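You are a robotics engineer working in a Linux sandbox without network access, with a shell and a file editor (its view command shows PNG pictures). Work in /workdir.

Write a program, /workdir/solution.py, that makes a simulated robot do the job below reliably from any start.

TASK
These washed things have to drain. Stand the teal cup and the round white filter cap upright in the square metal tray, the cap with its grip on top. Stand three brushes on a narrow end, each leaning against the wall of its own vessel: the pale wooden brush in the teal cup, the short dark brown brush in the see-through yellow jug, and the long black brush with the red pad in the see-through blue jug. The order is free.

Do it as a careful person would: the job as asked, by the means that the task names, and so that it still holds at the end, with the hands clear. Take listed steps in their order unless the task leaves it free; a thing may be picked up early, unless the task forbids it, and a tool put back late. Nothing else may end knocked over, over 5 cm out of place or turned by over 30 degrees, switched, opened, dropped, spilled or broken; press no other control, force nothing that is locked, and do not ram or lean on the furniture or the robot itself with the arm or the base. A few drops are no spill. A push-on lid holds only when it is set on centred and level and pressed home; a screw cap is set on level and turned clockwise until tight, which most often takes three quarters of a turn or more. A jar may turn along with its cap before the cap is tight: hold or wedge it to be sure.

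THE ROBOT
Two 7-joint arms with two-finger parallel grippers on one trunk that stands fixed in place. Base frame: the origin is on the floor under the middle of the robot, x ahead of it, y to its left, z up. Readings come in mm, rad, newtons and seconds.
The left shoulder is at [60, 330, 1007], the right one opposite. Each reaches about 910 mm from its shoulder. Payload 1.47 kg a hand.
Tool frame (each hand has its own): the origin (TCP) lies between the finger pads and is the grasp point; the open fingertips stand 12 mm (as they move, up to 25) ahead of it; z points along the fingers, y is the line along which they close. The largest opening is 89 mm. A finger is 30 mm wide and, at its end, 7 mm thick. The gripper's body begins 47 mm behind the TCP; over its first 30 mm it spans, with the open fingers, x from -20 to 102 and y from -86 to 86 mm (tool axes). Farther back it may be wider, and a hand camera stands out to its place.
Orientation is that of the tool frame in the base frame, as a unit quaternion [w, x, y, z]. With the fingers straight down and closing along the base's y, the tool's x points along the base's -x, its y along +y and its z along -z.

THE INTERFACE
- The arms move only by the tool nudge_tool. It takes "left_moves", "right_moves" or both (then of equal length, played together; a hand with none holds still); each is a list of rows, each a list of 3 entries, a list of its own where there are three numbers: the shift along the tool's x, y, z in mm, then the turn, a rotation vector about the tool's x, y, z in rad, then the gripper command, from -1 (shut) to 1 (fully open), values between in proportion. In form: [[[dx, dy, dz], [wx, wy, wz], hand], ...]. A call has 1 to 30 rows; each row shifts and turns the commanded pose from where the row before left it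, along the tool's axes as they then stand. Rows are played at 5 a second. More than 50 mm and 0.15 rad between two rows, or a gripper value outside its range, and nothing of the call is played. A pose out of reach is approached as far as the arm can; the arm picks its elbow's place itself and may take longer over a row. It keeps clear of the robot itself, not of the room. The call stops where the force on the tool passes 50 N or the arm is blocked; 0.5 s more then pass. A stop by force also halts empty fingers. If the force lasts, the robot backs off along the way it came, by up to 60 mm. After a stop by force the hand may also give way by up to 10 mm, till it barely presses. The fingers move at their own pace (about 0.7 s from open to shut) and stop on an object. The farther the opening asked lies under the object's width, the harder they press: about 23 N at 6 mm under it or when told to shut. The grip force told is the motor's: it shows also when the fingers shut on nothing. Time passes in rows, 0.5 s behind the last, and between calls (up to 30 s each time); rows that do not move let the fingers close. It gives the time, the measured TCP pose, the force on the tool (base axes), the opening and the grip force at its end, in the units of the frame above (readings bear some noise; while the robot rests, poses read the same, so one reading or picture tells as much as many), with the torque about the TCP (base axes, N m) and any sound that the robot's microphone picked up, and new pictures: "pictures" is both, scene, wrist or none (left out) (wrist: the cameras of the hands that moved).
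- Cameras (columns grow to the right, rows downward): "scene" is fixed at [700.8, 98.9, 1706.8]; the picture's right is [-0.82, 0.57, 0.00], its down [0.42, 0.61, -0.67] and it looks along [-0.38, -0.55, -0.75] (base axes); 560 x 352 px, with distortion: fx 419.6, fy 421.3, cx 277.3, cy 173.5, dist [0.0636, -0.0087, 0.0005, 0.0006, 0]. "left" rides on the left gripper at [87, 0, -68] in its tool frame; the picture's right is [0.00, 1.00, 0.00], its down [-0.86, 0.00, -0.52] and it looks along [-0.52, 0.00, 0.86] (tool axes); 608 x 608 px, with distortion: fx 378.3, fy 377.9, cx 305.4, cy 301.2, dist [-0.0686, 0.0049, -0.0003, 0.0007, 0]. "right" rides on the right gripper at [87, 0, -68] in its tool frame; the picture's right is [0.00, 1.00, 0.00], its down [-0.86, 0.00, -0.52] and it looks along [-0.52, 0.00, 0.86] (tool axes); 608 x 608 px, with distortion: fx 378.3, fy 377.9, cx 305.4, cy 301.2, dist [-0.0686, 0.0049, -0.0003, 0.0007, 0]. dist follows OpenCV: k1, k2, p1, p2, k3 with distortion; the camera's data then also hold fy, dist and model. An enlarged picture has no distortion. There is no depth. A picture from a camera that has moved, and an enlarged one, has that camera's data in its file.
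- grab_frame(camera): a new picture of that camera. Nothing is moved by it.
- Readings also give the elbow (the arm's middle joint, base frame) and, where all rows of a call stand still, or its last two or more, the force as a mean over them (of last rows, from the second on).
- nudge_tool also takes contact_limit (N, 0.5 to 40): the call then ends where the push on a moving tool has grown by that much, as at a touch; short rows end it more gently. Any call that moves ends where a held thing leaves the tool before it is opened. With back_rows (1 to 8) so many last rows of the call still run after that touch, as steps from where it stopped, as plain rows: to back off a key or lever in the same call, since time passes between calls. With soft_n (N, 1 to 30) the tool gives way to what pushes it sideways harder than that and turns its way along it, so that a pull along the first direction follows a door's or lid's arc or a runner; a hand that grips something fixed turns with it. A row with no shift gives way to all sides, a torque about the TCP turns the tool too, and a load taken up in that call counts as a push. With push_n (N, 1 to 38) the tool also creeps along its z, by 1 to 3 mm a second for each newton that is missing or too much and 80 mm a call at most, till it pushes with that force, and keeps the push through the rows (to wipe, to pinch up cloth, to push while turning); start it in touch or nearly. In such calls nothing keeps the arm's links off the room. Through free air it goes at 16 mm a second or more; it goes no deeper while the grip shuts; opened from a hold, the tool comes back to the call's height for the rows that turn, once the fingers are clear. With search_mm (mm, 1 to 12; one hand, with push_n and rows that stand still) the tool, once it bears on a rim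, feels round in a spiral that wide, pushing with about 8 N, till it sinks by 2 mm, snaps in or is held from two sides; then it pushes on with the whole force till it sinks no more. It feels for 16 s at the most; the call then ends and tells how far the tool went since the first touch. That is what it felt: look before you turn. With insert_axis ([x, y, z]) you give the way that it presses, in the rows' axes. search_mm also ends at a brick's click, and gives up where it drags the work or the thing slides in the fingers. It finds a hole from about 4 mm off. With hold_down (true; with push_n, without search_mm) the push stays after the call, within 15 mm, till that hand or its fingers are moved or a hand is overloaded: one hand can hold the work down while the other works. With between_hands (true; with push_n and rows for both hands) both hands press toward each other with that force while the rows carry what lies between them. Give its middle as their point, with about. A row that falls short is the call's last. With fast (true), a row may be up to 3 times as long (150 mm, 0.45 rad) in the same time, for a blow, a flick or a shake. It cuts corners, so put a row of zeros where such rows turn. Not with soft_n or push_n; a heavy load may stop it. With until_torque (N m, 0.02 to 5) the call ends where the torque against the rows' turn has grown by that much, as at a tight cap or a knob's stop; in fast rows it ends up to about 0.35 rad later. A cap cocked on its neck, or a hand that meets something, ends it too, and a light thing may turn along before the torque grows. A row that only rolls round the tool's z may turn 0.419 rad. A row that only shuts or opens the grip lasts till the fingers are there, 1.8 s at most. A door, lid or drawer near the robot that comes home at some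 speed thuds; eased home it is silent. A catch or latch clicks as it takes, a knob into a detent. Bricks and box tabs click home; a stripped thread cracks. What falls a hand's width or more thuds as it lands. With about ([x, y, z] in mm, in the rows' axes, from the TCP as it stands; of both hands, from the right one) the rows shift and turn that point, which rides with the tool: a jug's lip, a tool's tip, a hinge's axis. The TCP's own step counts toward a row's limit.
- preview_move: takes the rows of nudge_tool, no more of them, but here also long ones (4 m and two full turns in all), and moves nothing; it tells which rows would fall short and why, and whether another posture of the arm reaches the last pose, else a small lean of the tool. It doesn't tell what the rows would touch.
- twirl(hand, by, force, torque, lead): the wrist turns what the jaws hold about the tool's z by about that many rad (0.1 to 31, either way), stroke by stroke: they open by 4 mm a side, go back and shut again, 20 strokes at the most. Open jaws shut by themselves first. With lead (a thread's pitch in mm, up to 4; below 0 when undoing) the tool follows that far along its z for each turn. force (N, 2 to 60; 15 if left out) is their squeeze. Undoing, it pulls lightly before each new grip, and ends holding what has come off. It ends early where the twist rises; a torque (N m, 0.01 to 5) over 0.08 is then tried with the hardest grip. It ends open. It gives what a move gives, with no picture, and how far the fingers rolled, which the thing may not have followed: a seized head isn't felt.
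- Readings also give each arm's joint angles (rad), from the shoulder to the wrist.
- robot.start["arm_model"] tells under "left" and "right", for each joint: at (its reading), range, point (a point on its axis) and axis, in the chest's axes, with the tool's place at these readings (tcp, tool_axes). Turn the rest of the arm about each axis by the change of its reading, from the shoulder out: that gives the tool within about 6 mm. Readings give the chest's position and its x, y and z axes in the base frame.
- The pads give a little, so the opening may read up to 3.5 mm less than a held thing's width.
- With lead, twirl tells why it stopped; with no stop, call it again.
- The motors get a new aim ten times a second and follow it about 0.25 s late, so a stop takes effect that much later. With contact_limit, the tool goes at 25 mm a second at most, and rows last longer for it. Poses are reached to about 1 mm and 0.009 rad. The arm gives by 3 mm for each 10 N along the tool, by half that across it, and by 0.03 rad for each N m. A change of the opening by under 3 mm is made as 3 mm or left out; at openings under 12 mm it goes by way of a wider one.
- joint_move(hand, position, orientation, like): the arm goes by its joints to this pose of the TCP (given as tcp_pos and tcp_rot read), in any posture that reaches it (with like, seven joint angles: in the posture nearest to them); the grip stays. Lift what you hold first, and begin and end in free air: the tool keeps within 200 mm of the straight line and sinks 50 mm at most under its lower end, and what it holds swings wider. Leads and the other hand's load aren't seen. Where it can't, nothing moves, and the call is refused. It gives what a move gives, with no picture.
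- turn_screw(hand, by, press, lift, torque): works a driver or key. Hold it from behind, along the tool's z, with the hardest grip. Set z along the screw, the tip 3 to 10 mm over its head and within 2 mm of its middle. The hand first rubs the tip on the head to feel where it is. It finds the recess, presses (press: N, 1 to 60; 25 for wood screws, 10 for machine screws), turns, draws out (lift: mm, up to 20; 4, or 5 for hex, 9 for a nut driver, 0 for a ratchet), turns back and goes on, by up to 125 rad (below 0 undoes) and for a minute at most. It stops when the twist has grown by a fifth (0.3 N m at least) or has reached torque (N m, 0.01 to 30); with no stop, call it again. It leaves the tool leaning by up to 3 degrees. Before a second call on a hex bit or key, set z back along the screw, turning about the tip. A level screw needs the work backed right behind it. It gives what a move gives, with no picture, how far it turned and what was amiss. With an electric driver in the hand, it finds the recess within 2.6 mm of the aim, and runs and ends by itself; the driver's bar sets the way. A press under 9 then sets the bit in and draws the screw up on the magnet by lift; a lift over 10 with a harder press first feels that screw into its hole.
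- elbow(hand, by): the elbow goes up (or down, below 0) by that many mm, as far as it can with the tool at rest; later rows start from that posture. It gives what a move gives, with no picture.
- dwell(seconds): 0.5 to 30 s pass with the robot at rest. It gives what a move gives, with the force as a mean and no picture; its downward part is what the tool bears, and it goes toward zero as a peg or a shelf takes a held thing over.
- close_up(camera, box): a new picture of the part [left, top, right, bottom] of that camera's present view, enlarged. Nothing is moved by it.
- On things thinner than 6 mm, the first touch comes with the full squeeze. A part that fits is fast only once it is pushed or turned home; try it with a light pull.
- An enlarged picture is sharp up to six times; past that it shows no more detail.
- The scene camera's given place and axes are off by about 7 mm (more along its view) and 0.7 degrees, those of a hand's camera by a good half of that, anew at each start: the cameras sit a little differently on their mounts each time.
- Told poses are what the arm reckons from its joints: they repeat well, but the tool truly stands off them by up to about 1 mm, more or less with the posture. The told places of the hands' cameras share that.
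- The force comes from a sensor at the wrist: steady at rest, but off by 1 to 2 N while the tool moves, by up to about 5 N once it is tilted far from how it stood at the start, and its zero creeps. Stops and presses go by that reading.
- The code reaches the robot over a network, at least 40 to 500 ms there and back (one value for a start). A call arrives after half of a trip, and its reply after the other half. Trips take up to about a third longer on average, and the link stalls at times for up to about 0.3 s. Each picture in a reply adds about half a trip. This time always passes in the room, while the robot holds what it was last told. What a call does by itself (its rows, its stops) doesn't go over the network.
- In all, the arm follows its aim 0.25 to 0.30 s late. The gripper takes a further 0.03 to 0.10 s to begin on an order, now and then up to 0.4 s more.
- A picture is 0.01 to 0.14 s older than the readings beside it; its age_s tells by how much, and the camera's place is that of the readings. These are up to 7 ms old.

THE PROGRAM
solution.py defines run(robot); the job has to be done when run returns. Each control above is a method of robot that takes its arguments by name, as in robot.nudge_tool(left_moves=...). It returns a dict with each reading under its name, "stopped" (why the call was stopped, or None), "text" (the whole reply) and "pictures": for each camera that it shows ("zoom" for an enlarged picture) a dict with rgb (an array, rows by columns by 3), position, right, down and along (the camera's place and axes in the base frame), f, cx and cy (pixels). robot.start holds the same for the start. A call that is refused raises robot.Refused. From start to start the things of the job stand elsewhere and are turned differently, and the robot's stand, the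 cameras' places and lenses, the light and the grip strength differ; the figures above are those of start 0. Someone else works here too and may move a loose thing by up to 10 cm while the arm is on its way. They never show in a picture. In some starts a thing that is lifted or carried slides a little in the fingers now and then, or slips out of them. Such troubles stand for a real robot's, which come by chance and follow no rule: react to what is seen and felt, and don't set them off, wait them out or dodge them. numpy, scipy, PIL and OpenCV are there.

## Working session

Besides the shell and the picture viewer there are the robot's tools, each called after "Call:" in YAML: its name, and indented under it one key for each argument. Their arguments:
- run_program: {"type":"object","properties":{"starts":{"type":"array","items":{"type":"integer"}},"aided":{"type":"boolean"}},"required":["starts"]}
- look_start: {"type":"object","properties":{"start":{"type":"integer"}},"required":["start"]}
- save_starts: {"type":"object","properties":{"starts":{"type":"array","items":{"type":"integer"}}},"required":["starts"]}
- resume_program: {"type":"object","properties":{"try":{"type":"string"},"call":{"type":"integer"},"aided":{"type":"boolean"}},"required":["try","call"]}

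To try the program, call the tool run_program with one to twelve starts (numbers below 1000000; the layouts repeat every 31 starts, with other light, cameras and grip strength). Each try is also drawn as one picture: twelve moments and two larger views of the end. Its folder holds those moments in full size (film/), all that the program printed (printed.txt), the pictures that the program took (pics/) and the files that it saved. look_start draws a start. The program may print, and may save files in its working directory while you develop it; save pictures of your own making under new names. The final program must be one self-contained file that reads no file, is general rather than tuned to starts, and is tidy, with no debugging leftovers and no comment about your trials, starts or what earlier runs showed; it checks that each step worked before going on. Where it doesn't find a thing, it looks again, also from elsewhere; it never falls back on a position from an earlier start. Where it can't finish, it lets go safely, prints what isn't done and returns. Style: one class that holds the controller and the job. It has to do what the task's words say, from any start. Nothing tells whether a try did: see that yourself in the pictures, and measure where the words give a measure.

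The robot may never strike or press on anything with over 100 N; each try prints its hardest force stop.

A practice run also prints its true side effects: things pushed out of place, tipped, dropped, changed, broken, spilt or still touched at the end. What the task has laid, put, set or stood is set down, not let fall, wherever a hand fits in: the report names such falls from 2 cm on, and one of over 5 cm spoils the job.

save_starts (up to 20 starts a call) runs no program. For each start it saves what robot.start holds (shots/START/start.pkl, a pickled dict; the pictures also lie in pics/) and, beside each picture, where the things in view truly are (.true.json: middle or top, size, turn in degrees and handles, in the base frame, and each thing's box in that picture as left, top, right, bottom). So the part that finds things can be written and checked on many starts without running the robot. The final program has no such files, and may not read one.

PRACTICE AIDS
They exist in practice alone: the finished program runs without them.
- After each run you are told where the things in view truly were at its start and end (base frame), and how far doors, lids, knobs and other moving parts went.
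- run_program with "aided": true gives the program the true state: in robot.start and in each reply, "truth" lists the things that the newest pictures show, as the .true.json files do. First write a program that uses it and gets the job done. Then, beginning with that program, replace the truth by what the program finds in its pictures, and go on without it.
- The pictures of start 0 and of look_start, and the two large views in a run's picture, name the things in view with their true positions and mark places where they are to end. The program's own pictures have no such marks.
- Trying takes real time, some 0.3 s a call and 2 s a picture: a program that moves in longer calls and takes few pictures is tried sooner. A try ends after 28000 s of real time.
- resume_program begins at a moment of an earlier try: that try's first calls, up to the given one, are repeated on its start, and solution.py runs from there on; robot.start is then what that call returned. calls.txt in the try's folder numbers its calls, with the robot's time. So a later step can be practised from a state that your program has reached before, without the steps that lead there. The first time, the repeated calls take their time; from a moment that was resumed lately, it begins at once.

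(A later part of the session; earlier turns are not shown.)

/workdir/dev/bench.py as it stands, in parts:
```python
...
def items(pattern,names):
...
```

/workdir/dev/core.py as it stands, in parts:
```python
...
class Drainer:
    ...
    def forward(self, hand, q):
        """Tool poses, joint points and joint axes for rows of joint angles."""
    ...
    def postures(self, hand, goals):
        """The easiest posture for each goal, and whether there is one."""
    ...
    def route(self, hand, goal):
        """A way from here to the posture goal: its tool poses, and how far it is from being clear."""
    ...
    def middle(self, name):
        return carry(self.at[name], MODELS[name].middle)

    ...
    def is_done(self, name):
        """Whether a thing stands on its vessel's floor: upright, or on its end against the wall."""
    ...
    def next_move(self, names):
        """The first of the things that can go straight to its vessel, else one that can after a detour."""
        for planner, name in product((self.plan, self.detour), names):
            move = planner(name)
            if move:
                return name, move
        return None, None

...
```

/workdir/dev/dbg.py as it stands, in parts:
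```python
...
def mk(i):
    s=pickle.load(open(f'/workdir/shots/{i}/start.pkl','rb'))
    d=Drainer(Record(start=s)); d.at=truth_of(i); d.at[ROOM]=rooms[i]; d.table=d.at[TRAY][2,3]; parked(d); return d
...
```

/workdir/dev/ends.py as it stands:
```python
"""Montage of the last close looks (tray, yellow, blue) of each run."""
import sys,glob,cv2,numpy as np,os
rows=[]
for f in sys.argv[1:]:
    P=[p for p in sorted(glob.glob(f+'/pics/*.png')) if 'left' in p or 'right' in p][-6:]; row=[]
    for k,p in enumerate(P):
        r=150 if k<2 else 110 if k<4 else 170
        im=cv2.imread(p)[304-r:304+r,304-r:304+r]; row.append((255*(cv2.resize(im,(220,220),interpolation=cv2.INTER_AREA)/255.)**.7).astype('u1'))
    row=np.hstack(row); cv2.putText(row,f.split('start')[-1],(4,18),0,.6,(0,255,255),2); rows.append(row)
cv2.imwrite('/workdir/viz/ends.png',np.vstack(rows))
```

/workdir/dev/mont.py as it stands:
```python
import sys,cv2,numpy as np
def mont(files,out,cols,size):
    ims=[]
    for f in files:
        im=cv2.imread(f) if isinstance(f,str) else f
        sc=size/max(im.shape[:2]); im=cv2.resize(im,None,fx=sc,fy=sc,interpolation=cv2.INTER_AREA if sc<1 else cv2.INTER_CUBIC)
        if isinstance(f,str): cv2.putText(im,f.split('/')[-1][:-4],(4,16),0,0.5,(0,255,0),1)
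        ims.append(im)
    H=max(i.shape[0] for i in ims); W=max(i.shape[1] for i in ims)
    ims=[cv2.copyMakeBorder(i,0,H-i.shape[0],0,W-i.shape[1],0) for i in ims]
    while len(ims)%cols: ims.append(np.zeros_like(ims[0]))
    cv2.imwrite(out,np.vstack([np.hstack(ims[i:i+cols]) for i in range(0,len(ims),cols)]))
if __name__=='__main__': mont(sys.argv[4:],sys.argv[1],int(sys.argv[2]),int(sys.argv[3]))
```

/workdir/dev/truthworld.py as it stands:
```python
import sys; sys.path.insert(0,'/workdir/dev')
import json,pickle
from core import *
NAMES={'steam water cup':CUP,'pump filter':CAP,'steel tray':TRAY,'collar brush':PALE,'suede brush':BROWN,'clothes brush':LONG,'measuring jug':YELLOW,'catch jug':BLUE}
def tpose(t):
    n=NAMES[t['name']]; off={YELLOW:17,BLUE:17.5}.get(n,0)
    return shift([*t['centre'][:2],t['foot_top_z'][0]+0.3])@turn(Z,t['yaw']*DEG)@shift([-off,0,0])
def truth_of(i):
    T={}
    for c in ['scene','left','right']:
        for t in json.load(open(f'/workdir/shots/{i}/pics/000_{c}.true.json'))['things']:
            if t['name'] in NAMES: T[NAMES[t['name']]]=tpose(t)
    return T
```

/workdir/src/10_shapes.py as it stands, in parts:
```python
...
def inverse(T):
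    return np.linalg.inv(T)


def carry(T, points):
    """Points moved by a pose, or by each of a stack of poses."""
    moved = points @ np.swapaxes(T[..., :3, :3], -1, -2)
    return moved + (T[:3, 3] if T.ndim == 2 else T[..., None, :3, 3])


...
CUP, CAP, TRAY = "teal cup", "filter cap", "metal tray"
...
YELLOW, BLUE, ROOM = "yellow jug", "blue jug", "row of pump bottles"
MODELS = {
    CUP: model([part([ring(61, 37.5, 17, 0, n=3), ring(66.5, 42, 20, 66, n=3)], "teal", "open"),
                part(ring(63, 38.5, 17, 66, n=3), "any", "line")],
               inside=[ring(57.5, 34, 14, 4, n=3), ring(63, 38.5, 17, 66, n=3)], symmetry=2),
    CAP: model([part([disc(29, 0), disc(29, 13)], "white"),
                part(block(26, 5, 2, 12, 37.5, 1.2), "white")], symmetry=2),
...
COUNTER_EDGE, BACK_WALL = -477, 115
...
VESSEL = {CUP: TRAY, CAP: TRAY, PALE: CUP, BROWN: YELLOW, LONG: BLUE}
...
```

View /workdir/viz/story_1420.png

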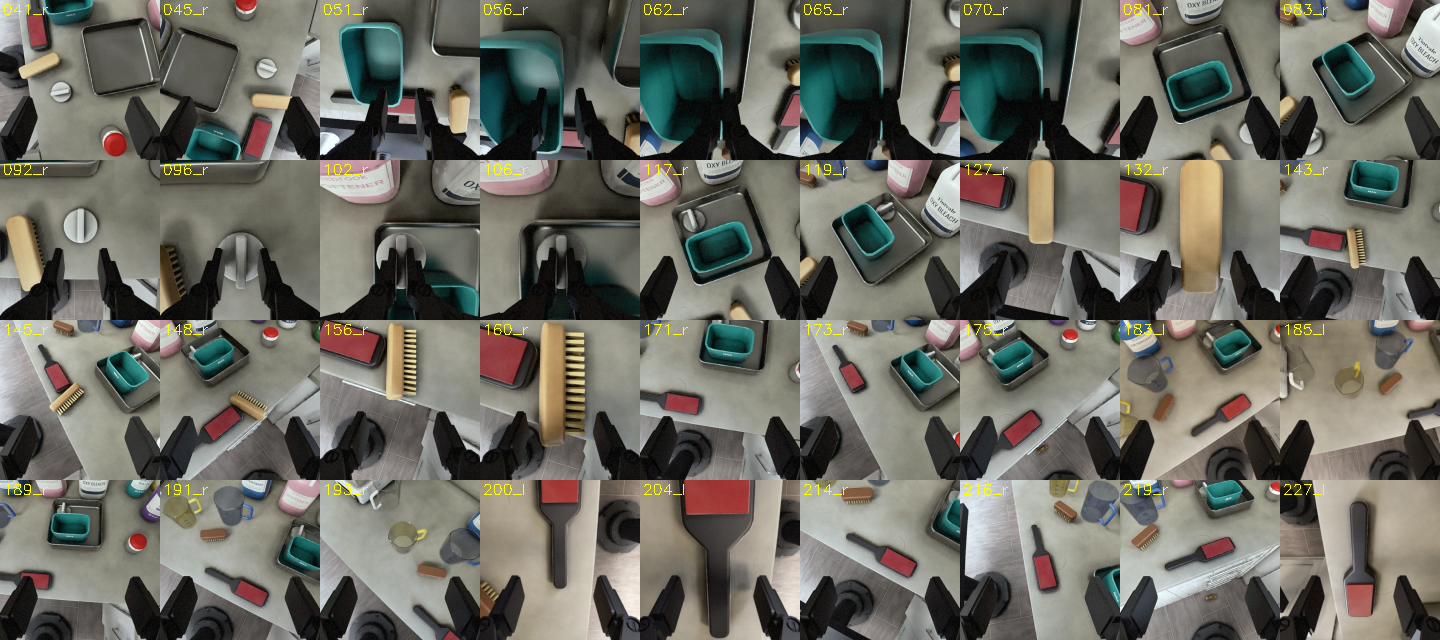

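View /workdir/runs/036_start1420/film.png

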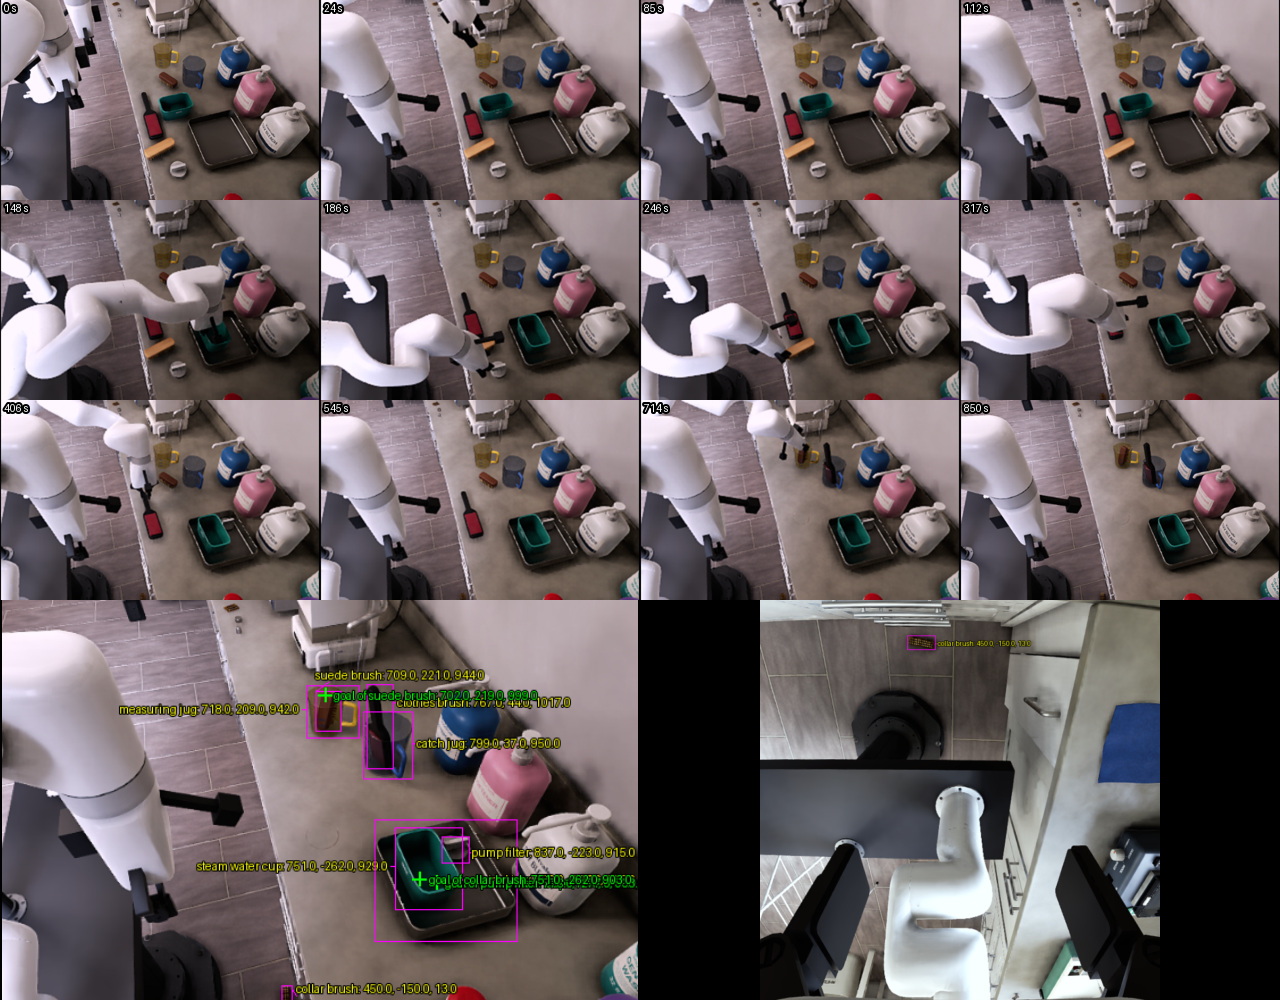

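```bash
cd /workdir && awk 'NR>=108 && NR<=152' runs/036_start1420/calls.txt | tr '\n' ';'; echo; cat dev/offmove.py; grep -n "def mk" -A14 dev/dbg.py | head -50; grep -h "DROPPED" runs/*/log.txt | wc -l;  grep -h "DROPPED" runs/*/log.txt | awk '{print $NF}' | tr -d ']' | sort -n | tr '\n' ' '
```

```text
108 250.9 s close_up;109 252.8 s nudge_tool;110 254.7 s nudge_tool;111 256.6 s nudge_tool;112 258.3 s nudge_tool;113 261.7 s nudge_tool;114 264.4 s nudge_tool;115 264.7 s close_up;116 267.3 s nudge_tool;117 267.6 s grab_frame;118 270.9 s nudge_tool;119 271.2 s grab_frame;120 277.9 s nudge_tool;121 278.4 s grab_frame;122 282.1 s nudge_tool;123 283.5 s joint_move;124 291.6 s close_up;125 292.0 s close_up;126 292.4 s close_up;127 299.4 s nudge_tool;128 299.6 s grab_frame;129 300.0 s close_up;130 301.4 s nudge_tool;131 305.6 s nudge_tool;132 305.9 s grab_frame;133 306.3 s close_up;134 308.7 s nudge_tool;135 310.3 s nudge_tool;136 312.2 s nudge_tool;137 313.9 s nudge_tool;138 317.3 s nudge_tool;139 320.0 s nudge_tool;140 320.2 s close_up;141 322.9 s nudge_tool;142 323.1 s grab_frame;143 326.4 s nudge_tool;144 326.6 s grab_frame;145 333.4 s nudge_tool;146 333.6 s grab_frame;147 337.3 s nudge_tool;148 338.8 s joint_move;149 346.6 s close_up;150 347.0 s close_up;151 347.4 s close_up;152 350.9 s nudge_tool;
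from dbg import *
rng=np.random.default_rng(int(sys.argv[1]))
for i in map(int,sys.argv[2:]):
  for n in (CUP,CAP,PALE,BROWN,LONG):
    d=mk(i)
    if n==PALE:
        for x in (CUP,CAP): d.at[x]=d.plan(x).seat.way[2]
    if n in(BROWN,LONG):
        for x in (CUP,CAP,PALE)+((BROWN,) if n==LONG else ()): del d.at[x]
    tree=d.obstacles(None,[n])
    for _ in range(200):
        v=carry(turn(Z,rng.uniform(0,7)),X*rng.uniform(50,100)); T=d.laid(n,turn(Z,rng.uniform(-.3,.3))@d.at[n],d.middle(n)+v)
        if tree.query(carry(T,MODELS[n].coarse))[0].min()>12 and carry(inverse(d.at[ROOM])@T,MODELS[n].middle)[0]>COUNTER_EDGE+25: break
    d.at[n]=T; _,m=d.next_move([n])
    if not m or not m.vessel: print(i,n,v.round(),'detour' if m else 'NONE',flush=True)
10:def mk(i):
11-    s=pickle.load(open(f'/workdir/shots/{i}/start.pkl','rb'))
12-    d=Drainer(Record(start=s)); d.at=truth_of(i); d.at[ROOM]=rooms[i]; d.table=d.at[TRAY][2,3]; parked(d); return d
13-from mont import mont
14-import time,glob
15-def err(n,T,G):
16-    E=inverse(G)@T; a=np.arctan2(E[1,0],E[0,0])/DEG; p=360/MODELS[n].symmetry
17-    return np.r_[(T-G)[:2,3],(a+p/2)%p-p/2]
18-def overlay(d,v,poses=None,box=None,zoom=1):
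19-    im=(255*(v.rgb[:,:,::-1]/255.)**.75).astype('u1').copy(); im[v.free==0]=im[v.free==0]//2+np.uint8([60,0,60]); poses=poses or d.at
20-    if zoom!=1: im=cv2.resize(im,None,fx=zoom,fy=zoom,interpolation=cv2.INTER_CUBIC)
21-    for n in poses:
22-        P,N,I=d.visible(v,d.eye(v),n,poses)
23-        if len(P)>5:
24-            o,l,sc=edge_offsets(v,MODELS[n],P,N,I,3); g=l*np.exp(-.5*(o/(1+sc))**2)
--
27:def mkv(d,l):
28-    d.state={**d.state,**l['state']}; v=d.view(l['picture'],l['camera']); p=l['picture']; v.rgb=p['rgb']
29-    if 'dist' in p:
30-        K=lambda fy:np.array([[p['f'],0,p['cx']],[0,fy,p['cy']],[0,0,1]]); v.rgb=cv2.undistort(p['rgb'],K(p['fy']),np.array(p['dist']),None,K(p['f']))
31-    return v
21
  53.5 55.1 55.2 55.3 59.7 61.3 61.7 64.2 65.6 65.7 65.8 66.1 66.6 67.2 87.3 90.6 134.6 892.3635490481496 902.414266893028 
```

```bash
cd /workdir/dev && sed -n 1,9p dbg.py; cat > offedge.py <<'E'
"""How far inside the counter's edge a load's middle is: as it lies, lifted, and at the worst of its route."""
from dbg import *
def setq(d,h,q,w):
    T=d.forward(h,[q])[0][0]; x,y,z,s=Rotation.from_matrix(T[:3,:3]).as_quat()
    d.state={**d.state,h+'_joint angles':list(q),h+'_tcp_pos':list(T[:3,3]),h+'_tcp_rot':[s,x,y,z],h+'_gripper_width':w}
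for i in map(int,sys.argv[1:]):
    d=mk(i); out=[]
    for k in range(8):
        todo=[n for n,v in VESSEL.items() if not d.is_done(n) and (v!=CUP or d.is_done(CUP))]
        n,m=d.next_move(todo)
        if not m: break
        h=m.hold.hand; st=d.state; setq(d,h,m.hold.postures[-1],m.hold.width)
        d.load=Record(name=n,hand=h,width=m.hold.width,riders={},pose=inverse(m.hold.tool))
        tools,bad=d.route(h,m.postures[0]); depth=lambda T:carry(inverse(d.at[ROOM])@T,MODELS[n].middle[None])[...,0]-COUNTER_EDGE
        D=depth(tools@d.load.pose).ravel()
        out.append(f'{n[:4]}{"" if m.vessel else "*"}{h[0]}{m.cost:.1f} {depth(d.at[n]).item():.0f}/{D[0]:.0f}/{D.min():.0f}'+(f' b{bad:.1f}' if bad>.05 else '')+';')
        d.load=None; d.state=st; d.at[n]=getattr(m.seat,'settled',m.seat.way[2])
    print(i,*out,'LEFT' if todo else '',*todo,flush=True)
E
(timeout 570 python offedge.py $(seq 0 15) > /tmp/e1.txt 2>&1 &); timeout 570 python offedge.py $(seq 16 30) > /tmp/e2.txt 2>&1; sleep 15; cat /tmp/e1.txt /tmp/e2.txt | tee /tmp/edge_before.txt
```

```text
import os; os.environ['OMP_NUM_THREADS']='1'; os.environ['OPENBLAS_NUM_THREADS']='1'
from truthworld import *
rooms=pickle.load(open('/workdir/dev/rooms.pkl','rb'))
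np.set_printoptions(precision=2,suppress=True,linewidth=200)
def parked(d):
    d.state=dict(d.state)
    for h in HANDS:
        g=frame(-Y,-Z,d.arms[h].shoulder*[1,1,0]+[270,0,d.table+330]); x,y,z,w=Rotation.from_matrix(g[:3,:3]).as_quat()
        d.state.update({h+'_tcp_pos':g[:3,3],h+'_tcp_rot':[w,x,y,z],h+'_joint angles':d.postures(h,g[None])[0][0]})
0 tealr4.4 162/162/162; filtr2.3 127/127/-149 b1.8; paler1.1 20/20/20; darkr2.6 171/171/135; longr1.0 53/53/53; 
1 tealr5.9 164/164/164; filtr2.8 72/72/72; paler2.0 82/82/82; darkr2.4 127/127/127; longl1.1 54/54/54; 
2 tealr6.1 169/169/169; filtr2.8 58/58/58; paler1.8 89/89/89; darkl2.2 210/210/147; longr1.1 59/59/59; 
3 tealr6.3 167/167/167; filtr2.9 57/57/57; paler1.3 130/130/130; darkl2.0 179/179/179; longl1.3 57/57/57; 
4 tealr7.6 169/169/169; filtr5.3 37/37/37; paler1.0 88/88/88; darkl1.7 154/154/149; longl1.2 24/24/24; 
5 tealr8.9 170/170/170; filtr1.6 69/69/69; paler4.1 88/88/88; darkl5.4 137/137/46; longl1.3 60/60/60; 
6 tealr5.9 168/168/168; filtr2.5 48/48/48; paler2.0 87/87/87; darkl1.9 159/159/159; longr1.3 58/58/58; 
7 tealr6.7 164/164/164; filtr2.6 88/88/88; paler0.9 12/12/12; darkl1.9 168/168/168; longl1.2 55/55/55; 
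8 tealr6.3 166/166/166; filtr2.8 91/91/91; paler1.2 85/85/85; darkl1.7 131/131/131; longl1.1 57/57/57; 
9 tealr6.2 168/168/168; filtr2.7 97/97/97; paler1.5 88/88/88; darkl1.9 159/159/159; longl1.2 58/58/58; 
10 tealr4.7 170/170/170; filtr2.5 27/27/27; paler2.0 90/90/90; darkr2.7 167/167/167; longr1.3 60/60/40; 
11 tealr6.3 165/165/165; filtr2.7 86/86/86; paler1.5 79/79/79; darkl2.1 192/192/192; longl1.2 55/55/55; 
12 tealr8.6 167/167/167; filtr1.8 70/70/70; paler3.1 52/52/52; darkl6.3 177/177/117; longl1.3 58/58/58; 
13 tealr5.9 169/169/169; filtr2.4 110/110/110; paler0.9 25/25/25; darkl1.9 157/157/157; longl1.1 59/59/59; 
14 tealr7.5 168/168/168; filtr1.7 136/136/136; paler0.9 31/31/31; darkl1.8 177/177/177; longr1.1 57/57/57; 
15 teall6.1 169/169/169; filtl2.4 46/46/46; palel0.9 88/88/88; darkl2.6 174/174/11 b0.1; longl1.6 59/59/59; 
16 tealr7.3 170/170/170; filtr1.5 87/87/87; paler0.9 13/13/13; darkl2.1 169/169/169; longl1.2 54/54/54; 
17 tealr6.0 173/173/173; filtr2.9 24/24/24; paler1.5 72/72/72; darkl2.0 225/225/225; longl1.2 80/80/80; 
18 teall5.7 168/168/168; filtl2.7 21/21/21; palel1.1 114/114/114; longl1.7 59/59/59; dark*l4.8 165/165/130; darkl4.0 192/192/172; 
19 tealr5.8 164/164/164; filtr2.0 58/58/58; paler1.7 81/81/81; darkl2.0 184/184/184; longl1.1 54/54/54; 
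20 tealr5.9 168/168/168; filtr2.8 63/63/63; paler1.4 80/80/80; darkl2.4 198/198/198; longl1.2 45/45/45; 
21 tealr5.8 181/181/181; filtr2.3 57/57/57; paler1.1 89/89/89; darkl1.7 158/158/151; longl1.1 60/60/60; 
22 tealr5.8 170/170/170; filtr2.8 130/130/130; paler2.0 92/92/92; darkl1.9 164/164/164; longr1.2 61/61/61; 
23 tealr5.8 166/166/166; filtr1.8 90/90/90; paler1.5 81/81/81; darkl1.9 177/177/177; longl1.1 54/54/54; 
24 tealr4.8 168/168/168; filtr2.4 134/134/134; paler6.0 91/91/91; darkr2.0 152/152/151; longr1.0 58/58/58; 
25 tealr6.4 160/160/160; filtr5.8 79/79/79; paler1.7 41/41/41; longl1.1 52/52/52; dark*l2.1 188/188/72; darkl2.6 72/72/72; 
26 tealr6.9 170/170/170; filtr2.6 101/101/101; paler1.3 52/52/52; darkl2.1 154/154/154; longl1.2 59/59/59; 
27 tealr7.5 167/167/167; filtr1.5 95/95/95; paler0.9 86/86/86; darkl2.0 141/141/128; longl1.2 57/57/57; 
28 tealr7.4 166/166/166; filtr1.8 65/65/65; paler1.0 93/93/93; darkl2.1 157/157/157; longl1.2 56/56/56; 
29 tealr5.9 167/167/167; filtr2.3 114/114/114; paler1.5 85/85/85; darkl2.2 204/204/204; longl1.3 56/56/56; 
30 tealr5.7 171/171/171; filtr1.9 53/53/53; paler1.5 81/81/81; darkl1.9 180/180/180; longr1.0 55/55/55; 
```

View /workdir/viz/story_1421.png

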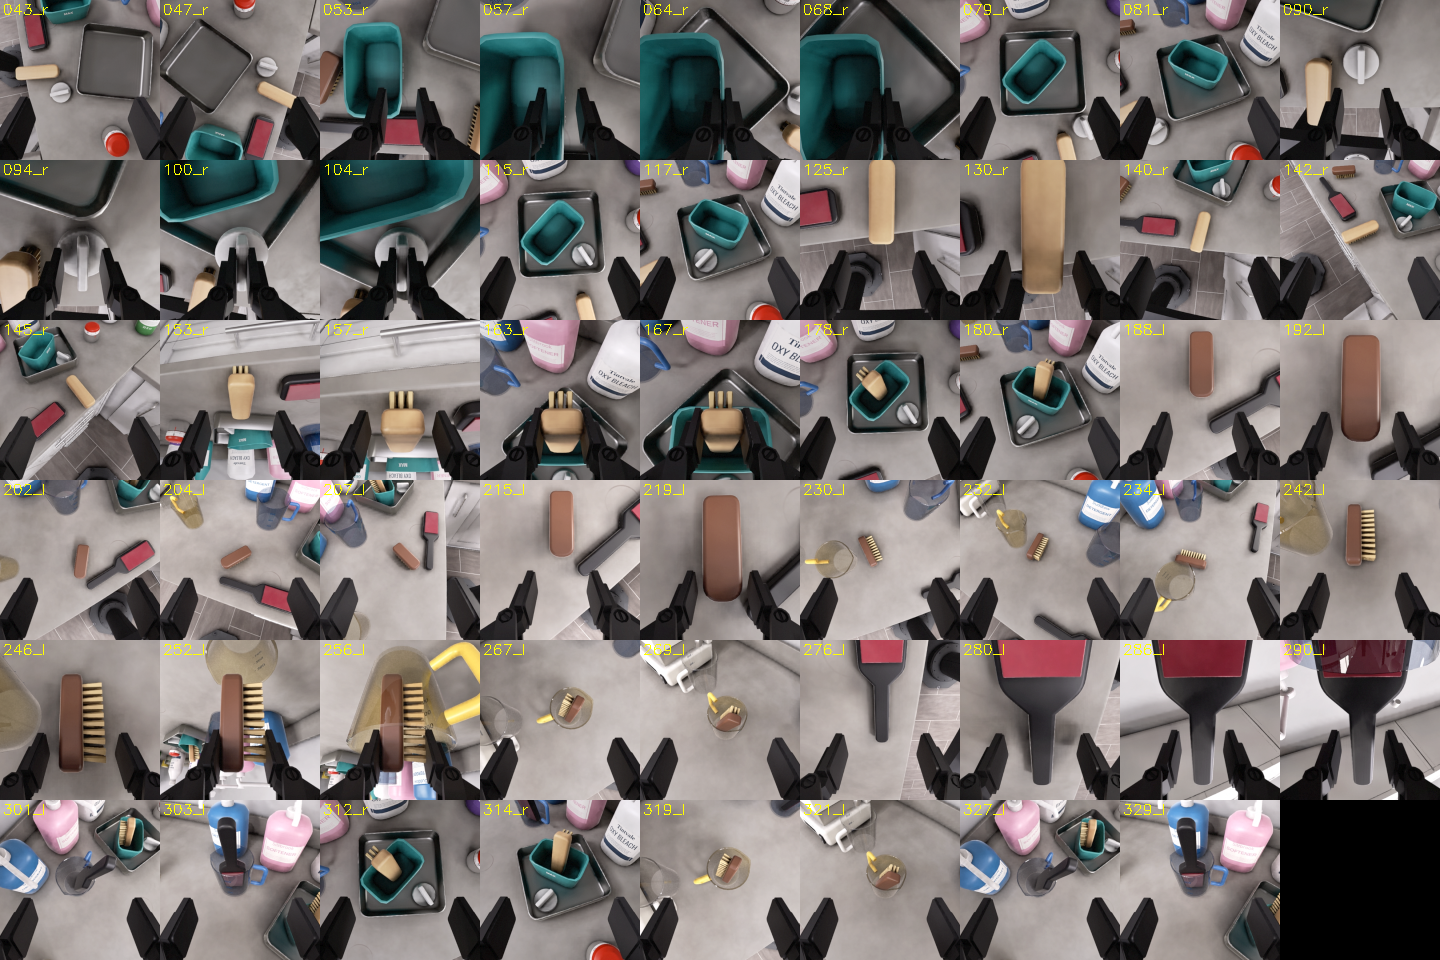

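```bash
cd /workdir; cmp solution.py dev/final_v5.py && echo same; wc -l src/*.py solution.py; python dev/ends.py runs/036_start*; cat /tmp/edge_before.txt | head -50
```

```text
same
   284 src/10_shapes.py
   181 src/20_pictures.py
   282 src/30_arm.py
   204 src/40_see.py
   256 src/50_plan.py
   204 src/55_find.py
   219 src/60_job.py
  1630 solution.py
  3260 total
0 tealr4.4 162/162/162; filtr2.3 127/127/-149 b1.8; paler1.1 20/20/20; darkr2.6 171/171/135; longr1.0 53/53/53; 
1 tealr5.9 164/164/164; filtr2.8 72/72/72; paler2.0 82/82/82; darkr2.4 127/127/127; longl1.1 54/54/54; 
2 tealr6.1 169/169/169; filtr2.8 58/58/58; paler1.8 89/89/89; darkl2.2 210/210/147; longr1.1 59/59/59; 
3 tealr6.3 167/167/167; filtr2.9 57/57/57; paler1.3 130/130/130; darkl2.0 179/179/179; longl1.3 57/57/57; 
4 tealr7.6 169/169/169; filtr5.3 37/37/37; paler1.0 88/88/88; darkl1.7 154/154/149; longl1.2 24/24/24; 
5 tealr8.9 170/170/170; filtr1.6 69/69/69; paler4.1 88/88/88; darkl5.4 137/137/46; longl1.3 60/60/60; 
6 tealr5.9 168/168/168; filtr2.5 48/48/48; paler2.0 87/87/87; darkl1.9 159/159/159; longr1.3 58/58/58; 
7 tealr6.7 164/164/164; filtr2.6 88/88/88; paler0.9 12/12/12; darkl1.9 168/168/168; longl1.2 55/55/55; 
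8 tealr6.3 166/166/166; filtr2.8 91/91/91; paler1.2 85/85/85; darkl1.7 131/131/131; longl1.1 57/57/57; 
9 tealr6.2 168/168/168; filtr2.7 97/97/97; paler1.5 88/88/88; darkl1.9 159/159/159; longl1.2 58/58/58; 
10 tealr4.7 170/170/170; filtr2.5 27/27/27; paler2.0 90/90/90; darkr2.7 167/167/167; longr1.3 60/60/40; 
11 tealr6.3 165/165/165; filtr2.7 86/86/86; paler1.5 79/79/79; darkl2.1 192/192/192; longl1.2 55/55/55; 
12 tealr8.6 167/167/167; filtr1.8 70/70/70; paler3.1 52/52/52; darkl6.3 177/177/117; longl1.3 58/58/58; 
13 tealr5.9 169/169/169; filtr2.4 110/110/110; paler0.9 25/25/25; darkl1.9 157/157/157; longl1.1 59/59/59; 
14 tealr7.5 168/168/168; filtr1.7 136/136/136; paler0.9 31/31/31; darkl1.8 177/177/177; longr1.1 57/57/57; 
15 teall6.1 169/169/169; filtl2.4 46/46/46; palel0.9 88/88/88; darkl2.6 174/174/11 b0.1; longl1.6 59/59/59; 
16 tealr7.3 170/170/170; filtr1.5 87/87/87; paler0.9 13/13/13; darkl2.1 169/169/169; longl1.2 54/54/54; 
17 tealr6.0 173/173/173; filtr2.9 24/24/24; paler1.5 72/72/72; darkl2.0 225/225/225; longl1.2 80/80/80; 
18 teall5.7 168/168/168; filtl2.7 21/21/21; palel1.1 114/114/114; longl1.7 59/59/59; dark*l4.8 165/165/130; darkl4.0 192/192/172; 
19 tealr5.8 164/164/164; filtr2.0 58/58/58; paler1.7 81/81/81; darkl2.0 184/184/184; longl1.1 54/54/54; 
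20 tealr5.9 168/168/168; filtr2.8 63/63/63; paler1.4 80/80/80; darkl2.4 198/198/198; longl1.2 45/45/45; 
21 tealr5.8 181/181/181; filtr2.3 57/57/57; paler1.1 89/89/89; darkl1.7 158/158/151; longl1.1 60/60/60; 
22 tealr5.8 170/170/170; filtr2.8 130/130/130; paler2.0 92/92/92; darkl1.9 164/164/164; longr1.2 61/61/61; 
23 tealr5.8 166/166/166; filtr1.8 90/90/90; paler1.5 81/81/81; darkl1.9 177/177/177; longl1.1 54/54/54; 
24 tealr4.8 168/168/168; filtr2.4 134/134/134; paler6.0 91/91/91; darkr2.0 152/152/151; longr1.0 58/58/58; 
25 tealr6.4 160/160/160; filtr5.8 79/79/79; paler1.7 41/41/41; longl1.1 52/52/52; dark*l2.1 188/188/72; darkl2.6 72/72/72; 
26 tealr6.9 170/170/170; filtr2.6 101/101/101; paler1.3 52/52/52; darkl2.1 154/154/154; longl1.2 59/59/59; 
27 tealr7.5 167/167/167; filtr1.5 95/95/95; paler0.9 86/86/86; darkl2.0 141/141/128; longl1.2 57/57/57; 
28 tealr7.4 166/166/166; filtr1.8 65/65/65; paler1.0 93/93/93; darkl2.1 157/157/157; longl1.2 56/56/56; 
29 tealr5.9 167/167/167; filtr2.3 114/114/114; paler1.5 85/85/85; darkl2.2 204/204/204; longl1.3 56/56/56; 
30 tealr5.7 171/171/171; filtr1.9 53/53/53; paler1.5 81/81/81; darkl1.9 180/180/180; longr1.0 55/55/55; 
```

```bash
cd /workdir; cat src/00*.py src/30_arm.py
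```

```text
# --------------------------------------------------------------------- job

class Drainer:
    """Looks, plans and moves till the five things stand where they can drain."""

    def __init__(self, robot):
        self.robot = robot
        self.state = robot.start
        self.arms = {hand: self.read_arm(hand) for hand in HANDS}
        self.grip = {hand: OPEN for hand in HANDS}  # the opening asked of each hand
        self.mounts = {camera: np.zeros(6) for camera in ("scene", *HANDS)}  # the cameras' errors
        self.table = 900.0  # the counter's height, till it is measured
        self.at = {}        # the pose of each thing that has been found
        self.load = None    # the thing in a hand: name, hand, width, pose in the tool frame, and riders in it
        self.tries = []     # the grasps tried so far: the thing's name and pose, and the tool's pose
        self.casts = {camera: colour_cast(self.state["pictures"][camera]) for camera in self.mounts}
        self.scene = self.view(self.state["pictures"]["scene"], "scene")

    # ---------------------------------------------------------- kinematics

    def read_arm(self, hand):
        told = self.state["arm_model"][hand]
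        chest = pose(np.array(self.state["chest axes"]).T, self.state["chest position"])
        axes = unit(np.array(told["axis"]) @ chest[:3, :3].T)
        points = carry(chest, np.array(told["point"]))
        tool = Rotation.from_matrix(np.array(told["tool_axes"]).T).as_matrix()
        low, high = np.array(told["range"]).T
        eye = inverse(self.tool(hand)) @ camera_pose(self.state["pictures"][hand])
        return Record(zero=np.array(told["at"]), low=low, high=high, axes=axes, points=points, eye=eye,
                      cross=np.array([np.cross(np.eye(3), a) for a in axes]),
                      tool=chest @ pose(tool, told["tcp"]), shoulder=points[0])

    def tool(self, hand):
        w, x, y, z = self.state[hand + "_tcp_rot"]
        return pose(Rotation.from_quat([x, y, z, w]).as_matrix(), self.state[hand + "_tcp_pos"])

    def joints(self, hand):
        return np.array(self.state[hand + "_joint angles"])

    def width(self, hand):
        return self.state[hand + "_gripper_width"]

    def forward(self, hand, q):
        """Tool poses, joint points and joint axes for rows of joint angles."""
        arm, q = self.arms[hand], np.atleast_2d(q)
        T, points, axes = np.tile(np.eye(4), (len(q), 1, 1)), [], []
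        for j in range(7):
            points.append(T[:, :3, :3] @ arm.points[j] + T[:, :3, 3])
            axes.append(T[:, :3, :3] @ arm.axes[j])
            angle, K = (q[:, j] - arm.zero[j])[:, None, None], arm.cross[j]
            T[:, :3, :3] = T[:, :3, :3] @ (np.eye(3) + np.sin(angle) * K + (1 - np.cos(angle)) * (K @ K))
            T[:, :3, 3] = points[-1] - T[:, :3, :3] @ arm.points[j]
        return T @ arm.tool, np.stack(points, 1), np.stack(axes, 1)

    def solve(self, hand, goals, q, steps=14, tidy=False):
        """Joint angles near q for the goals, and whether they reach; tidy keeps the elbow up."""
        arm = self.arms[hand]
        q = np.broadcast_to(q, (len(goals), 7)).copy()
        low, high = arm.low + 0.12, arm.high - 0.12
        low[3], high[3], low[5] = 0.62, 2.8, -1.35
        for k in range(steps + 1):
            T, points, axes = self.forward(hand, q)
            spin = Rotation.from_matrix(goals[:, :3, :3] @ T[:, :3, :3].transpose(0, 2, 1)).as_rotvec()
            error = np.hstack([(goals[:, :3, 3] - T[:, :3, 3]) / 300, spin])
            if k == steps:
                return q, np.linalg.norm(error, axis=1) < 0.004
            J = np.concatenate([np.cross(axes, T[:, None, :3, 3] - points) / 300, axes], axis=2)
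            wish = np.zeros_like(q)
            if k < steps - 4:
                wish = 0.5 * (np.clip(q, low + 0.25, high - 0.25) - q)
                wish[:, 2] -= 0.3 * tidy * q[:, 2]
            rest = error - np.einsum("nj,njk->nk", wish, J)
            gram = J.transpose(0, 2, 1) @ J + 0.001 * np.eye(6)
            step = wish + (J @ np.linalg.solve(gram, rest[..., None]))[..., 0]
            q += step * np.minimum(1, 0.5 / (abs(step).max(1, keepdims=True) + 1e-9))
            if tidy and k < steps // 2:
                q[:, 6] = (q[:, 6] + np.pi) % (2 * np.pi) - np.pi
                q[:, :6] = np.clip(q[:, :6], low[:6], high[:6])
            else:
                q = np.clip(q, low, high)

    def postures(self, hand, goals):
        """The easiest posture for each goal, and whether there is one."""
        arm = self.arms[hand]
        way = goals[:, :3, 3] - 200 * goals[:, :3, 2] - arm.shoulder
        wrists = np.array([[0, 1.2], [0, -0.3], [1.2, 0.9], [-1.2, 0.9]])
        q = np.zeros((len(goals), len(wrists), 7))
        q[..., 0] = arm.axes[0, 2] * np.arctan2(way[:, 1], way[:, 0])[:, None]
        q[..., 1], q[..., 3], q[..., 4:6] = 0.2, 1.4, wrists
        q, goals = q.reshape(-1, 7), np.repeat(goals, len(wrists), axis=0)
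        T, _, axes = self.forward(hand, q)
        roll = np.einsum("nij,nik->njk", T[:, :3, :3], goals[:, :3, :3])
        q[:, 6] = (np.arctan2(roll[:, 1, 0] - roll[:, 0, 1], roll[:, 0, 0] + roll[:, 1, 1])
                   * np.sign((axes[:, 6] * T[:, :3, 2]).sum(1)))
        q, ok = self.solve(hand, goals, q, steps=22, tidy=True)
        best = (self.strain(q) + 99 * ~ok).reshape(-1, len(wrists)).argmin(1)
        best += np.arange(len(best)) * len(wrists)
        return q[best], ok[best]

    @staticmethod
    def strain(q):
        """How awkward a posture is: stretched, folded, twisted or near a joint's end."""
        def over(value, limit):
            return np.maximum(value - limit, 0)
        return (4 * over(1.0, q[..., 3]) + 2 * over(q[..., 3], 2.4) + 0.3 * abs(q[..., 2])
                + 1.5 * over(abs(q[..., 2]), 1.0) + 0.1 * abs(q[..., 4]) + over(abs(q[..., 4]), 1.9)
                + 2 * over(-q[..., 5], 1.0) + 0.05 * abs(q[..., 6]) + 2 * over(abs(q[..., 6]), 2.5))

    def reach_left(self, hand, goals):
        """A quick upper bound on how much farther the arm could stretch at the goals."""
        way = goals[..., :3, 3] - 247 * goals[..., :3, 2] - self.arms[hand].shoulder
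        along = (way * goals[..., :3, 2]).sum(-1)
        across = np.sqrt(np.maximum((way ** 2).sum(-1) - along ** 2, 0))
        return 649 - np.hypot(along, across - 76)

    # ----------------------------------------------------------- clearance

    def carried(self):
        return [self.load.name, *self.load.riders] if self.load else []

    def obstacles(self, hand, without=(), sway=False):
        """Points on what a hand has to keep clear of: the things that it doesn't hold, and the other arm."""
        without = [*without, *self.carried()]
        points = [carry(T, MODELS[name].points) for name, T in self.at.items() if name not in without]
        if sway and BLUE in self.at and LONG not in without and (LONG not in self.at or self.is_in(LONG)):
            points.append(carry(self.at[BLUE], SWAY))
        if hand:
            centres, radii = self.body(HANDS[1 - HANDS.index(hand)])
            sphere = unit(skin(box([-1] * 3, [1] * 3), 0.45))
            points.append(thin(np.vstack(centres[:, None] + (radii[:, None, None] + 20) * sphere), 15))
        return cKDTree(np.vstack(points), balanced_tree=False, compact_nodes=False)

    def gaps(self, tree, centres, radii):
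        """Free room round each ball, up to about 30 mm."""
        radii = np.broadcast_to(radii, centres.shape[:-1])
        distance = centres[..., 2] - self.table
        for group, bound in ((radii < 15, 45), (radii >= 15, 115)):
            near = tree.query(centres[group], distance_upper_bound=bound)[0]
            distance[group] = np.minimum(distance[group], np.minimum(near, bound))
        if ROOM in self.at:
            depth, _, height = np.moveaxis(carry(inverse(self.at[ROOM]), centres), -1, 0)
            cupboard = np.maximum(CUPBOARD_FRONT - depth, CUPBOARD_BOTTOM - height)
            distance = np.minimum(distance, np.minimum(BACK_WALL - depth, cupboard))
        return distance - radii

    def hand_room(self, tree, tools, opening):
        """For each tool pose, the gripper's least clearance as a share of what is wanted."""
        balls = hand_balls(opening)
        return (self.gaps(tree, carry(tools, balls[:, :3]), balls[:, 3]) / balls[:, 4]).min(-1)

    def arm_balls(self, hand, q):
        _, points, axes = self.forward(hand, q)
        wrist, elbow = points[:, 5], points[:, 3]
        back = axes[:, 4] * np.sign(((elbow - wrist) * axes[:, 4]).sum(1, keepdims=True))
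        centres = [wrist, wrist + 48 * axes[:, 5], wrist - 48 * axes[:, 5], elbow]
        centres += [wrist + back * d for d in (70, 140, 210, 280)]
        return np.stack(centres, 1), np.array([48, 44, 44, 65, 62, 55, 55, 60])

    def body(self, hand):
        """The centres and radii of balls that fill an arm and its hand as they stand."""
        balls, (centres, radii) = hand_balls(self.width(hand)), self.arm_balls(hand, self.joints(hand))
        return np.vstack([carry(self.tool(hand), balls[:, :3]), centres[0]]), np.r_[balls[:, 3], radii]

    def arm_room(self, tree, hand, q):
        return self.gaps(tree, *self.arm_balls(hand, q)).min(-1) / 15

    def load_room(self, tree, name, poses):
        return self.gaps(tree, carry(poses, MODELS[name].coarse), 2).min(-1) / 6

    # -------------------------------------------------------------- moving

    def play(self, hand, poses, still=1, **options):
        """Lead the tool through the poses. Returns None, or why it stopped on the way."""
        command = 2 * self.grip[hand] / OPEN - 1
        poses = list(poses)
        poses += (poses[-1:] or [self.tool(hand)]) * still
        while poses:
            rows, last = [], self.tool(hand)
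            while poses and len(rows) < 30:
                way = between(last, poses[0], 48, 0.145)
                if len(way) == 1:
                    poses.pop(0)
                step, last = inverse(last) @ way[0], way[0]
                rows.append([step[:3, 3].tolist(), Rotation.from_matrix(step[:3, :3]).as_rotvec().tolist(), command])
            self.state = self.robot.nudge_tool(**{hand + "_moves": rows}, **options)
            if self.load:
                T = self.at[self.load.name] = self.tool(self.load.hand) @ self.load.pose
                self.at.update({name: T @ within for name, within in self.load.riders.items()})
            if self.state["stopped"]:
                return self.state["stopped"]
        return None

    def line(self, hand, *goals, step=25, **options):
        poses = [self.tool(hand)]
        for goal in goals:
            poses += between(poses[-1], goal, step, step / 200)
        return self.play(hand, poses[1:], **options)

    def set_grip(self, hand, opening):
        self.grip[hand] = opening
        self.play(hand, [], still=2)

    def route(self, hand, goal):
        """A way from here to the posture goal: its tool poses, and how far it is from being clear."""
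        tree, start = self.obstacles(hand, sway=True), self.joints(hand)
        ends = self.forward(hand, [start, goal])[0]
        inward = unit((self.arms[hand].shoulder - ends[:, :3, 3]) * [1, 1, 0])
        options = list(product((0, 50, 100, 160, 230), (0, 70, 160, 280)))
        vias = []
        for q, T, back in zip((start, goal), ends, inward):
            raised = np.array([shift(up * Z + far * back) @ T for up, far in options])
            reached, ok = self.solve(hand, raised, q, steps=20)
            vias.append([(up + far, via) for (up, far), via, good in zip(options, reached, ok) if good] or [(0, q)])
        load = self.load if self.load and self.load.hand == hand else None
        opening = self.width(hand) if load else max(self.width(hand), self.grip[hand])

        def room(q):
            tools = self.forward(hand, q)[0]
            least = np.minimum(self.hand_room(tree, tools, opening), self.arm_room(tree, hand, q))
            return np.minimum(least, self.load_room(tree, load.name, tools @ load.pose)) if load else least

        def leg(a, b):
            n = int(abs(b - a) @ [45, 45, 25, 35, 18, 20, 12]) + 2
            return np.linspace(a, b, min(n, 60))

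        def shortfall(q, ease_from=()):
            """Missing clearance along q; near the route's own ends less is asked."""
            places, wanted = self.forward(hand, q)[0][:, :3, 3], np.full(len(q), 3.0)
            for k in ease_from:
                away = np.linalg.norm(places - ends[k, :3, 3], axis=1)
                wanted = np.minimum(wanted, at_ends[k] - 0.3 + away / 45)
            return np.maximum(wanted - room(q), 0).max()

        if room(np.array([start, goal])).min() < 1:  # an end may lie within the long brush's sway
            tree = self.obstacles(hand)
        at_ends = room(np.array([start, goal]))
        outs = [(shortfall(leg(start, via), (0, 1)), far, via) for far, via in vias[0]]
        ins = [(shortfall(leg(via, goal), (0, 1)), far, via) for far, via in vias[1]]
        pairs = sorted(product(outs, ins), key=lambda p: 600 * max(p[0][0], p[1][0]) + p[0][1] + p[1][1])
        best = (np.inf,)
        for (bad_out, _, a), (bad_in, _, b) in pairs[:90]:
            if max(bad_out, bad_in) < best[0]:
                bad = max(bad_out, bad_in, shortfall(leg(a, b), (0, 1)))
                if bad < best[0]:
                    best = (bad, a, b)
            if best[0] < 0.05:
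                break
        bad, a, b = best
        return self.forward(hand, np.vstack([leg(start, a), leg(a, b), leg(b, goal)]))[0], bad

    def travel(self, hand, goal, posture):
        """Go round the obstacles to the tool pose goal. Returns None, or why it didn't get there."""
        tools, bad = self.route(hand, posture)
        if bad > 2.2:
            return "no clear way"
        poses, step = [self.tool(hand)], 45 if self.load is None else 36
        for T, after in zip(tools, [*tools[1:], goal]):
            distance, angle = apart(poses[-1], after)
            if distance > step or angle > 0.14:
                poses.append(T)
        stop = self.play(hand, poses[1:] + [goal], still=2)
        distance, angle = apart(self.tool(hand), goal)
        if stop is None and (distance > 8 or angle > 0.05):
            return "the arm fell short"
        return stop

    def park(self, hand):
        """Take the empty hand to its rest in front of its shoulder, clear of the work, and untwist the arm."""
        goal = frame(-Y, -Z, self.arms[hand].shoulder * [1, 1, 0] + [270, 0, self.table + 330])
        posture = self.postures(hand, goal[None])[0][0]
        distance, angle = apart(self.tool(hand), goal)
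        if (distance > 20 or angle > 0.1) and self.travel(hand, goal, posture):
            rise = np.clip(goal[2, 3] - self.tool(hand)[2, 3], 0, 120)
            self.line(hand, shift(rise * Z) @ self.tool(hand), contact_limit=8)
            self.travel(hand, goal, posture)
        if abs(self.joints(hand) - posture).max() > 0.25 and apart(self.tool(hand), goal)[0] < 120:
            x, y, z, w = Rotation.from_matrix(goal[:3, :3]).as_quat().tolist()
            with suppress(self.robot.Refused):
                self.state = self.robot.joint_move(hand=hand, position=goal[:3, 3].tolist(),
                                                   orientation=[w, x, y, z], like=posture.tolist())cat: 'src/00*.py': No such file or directory
```

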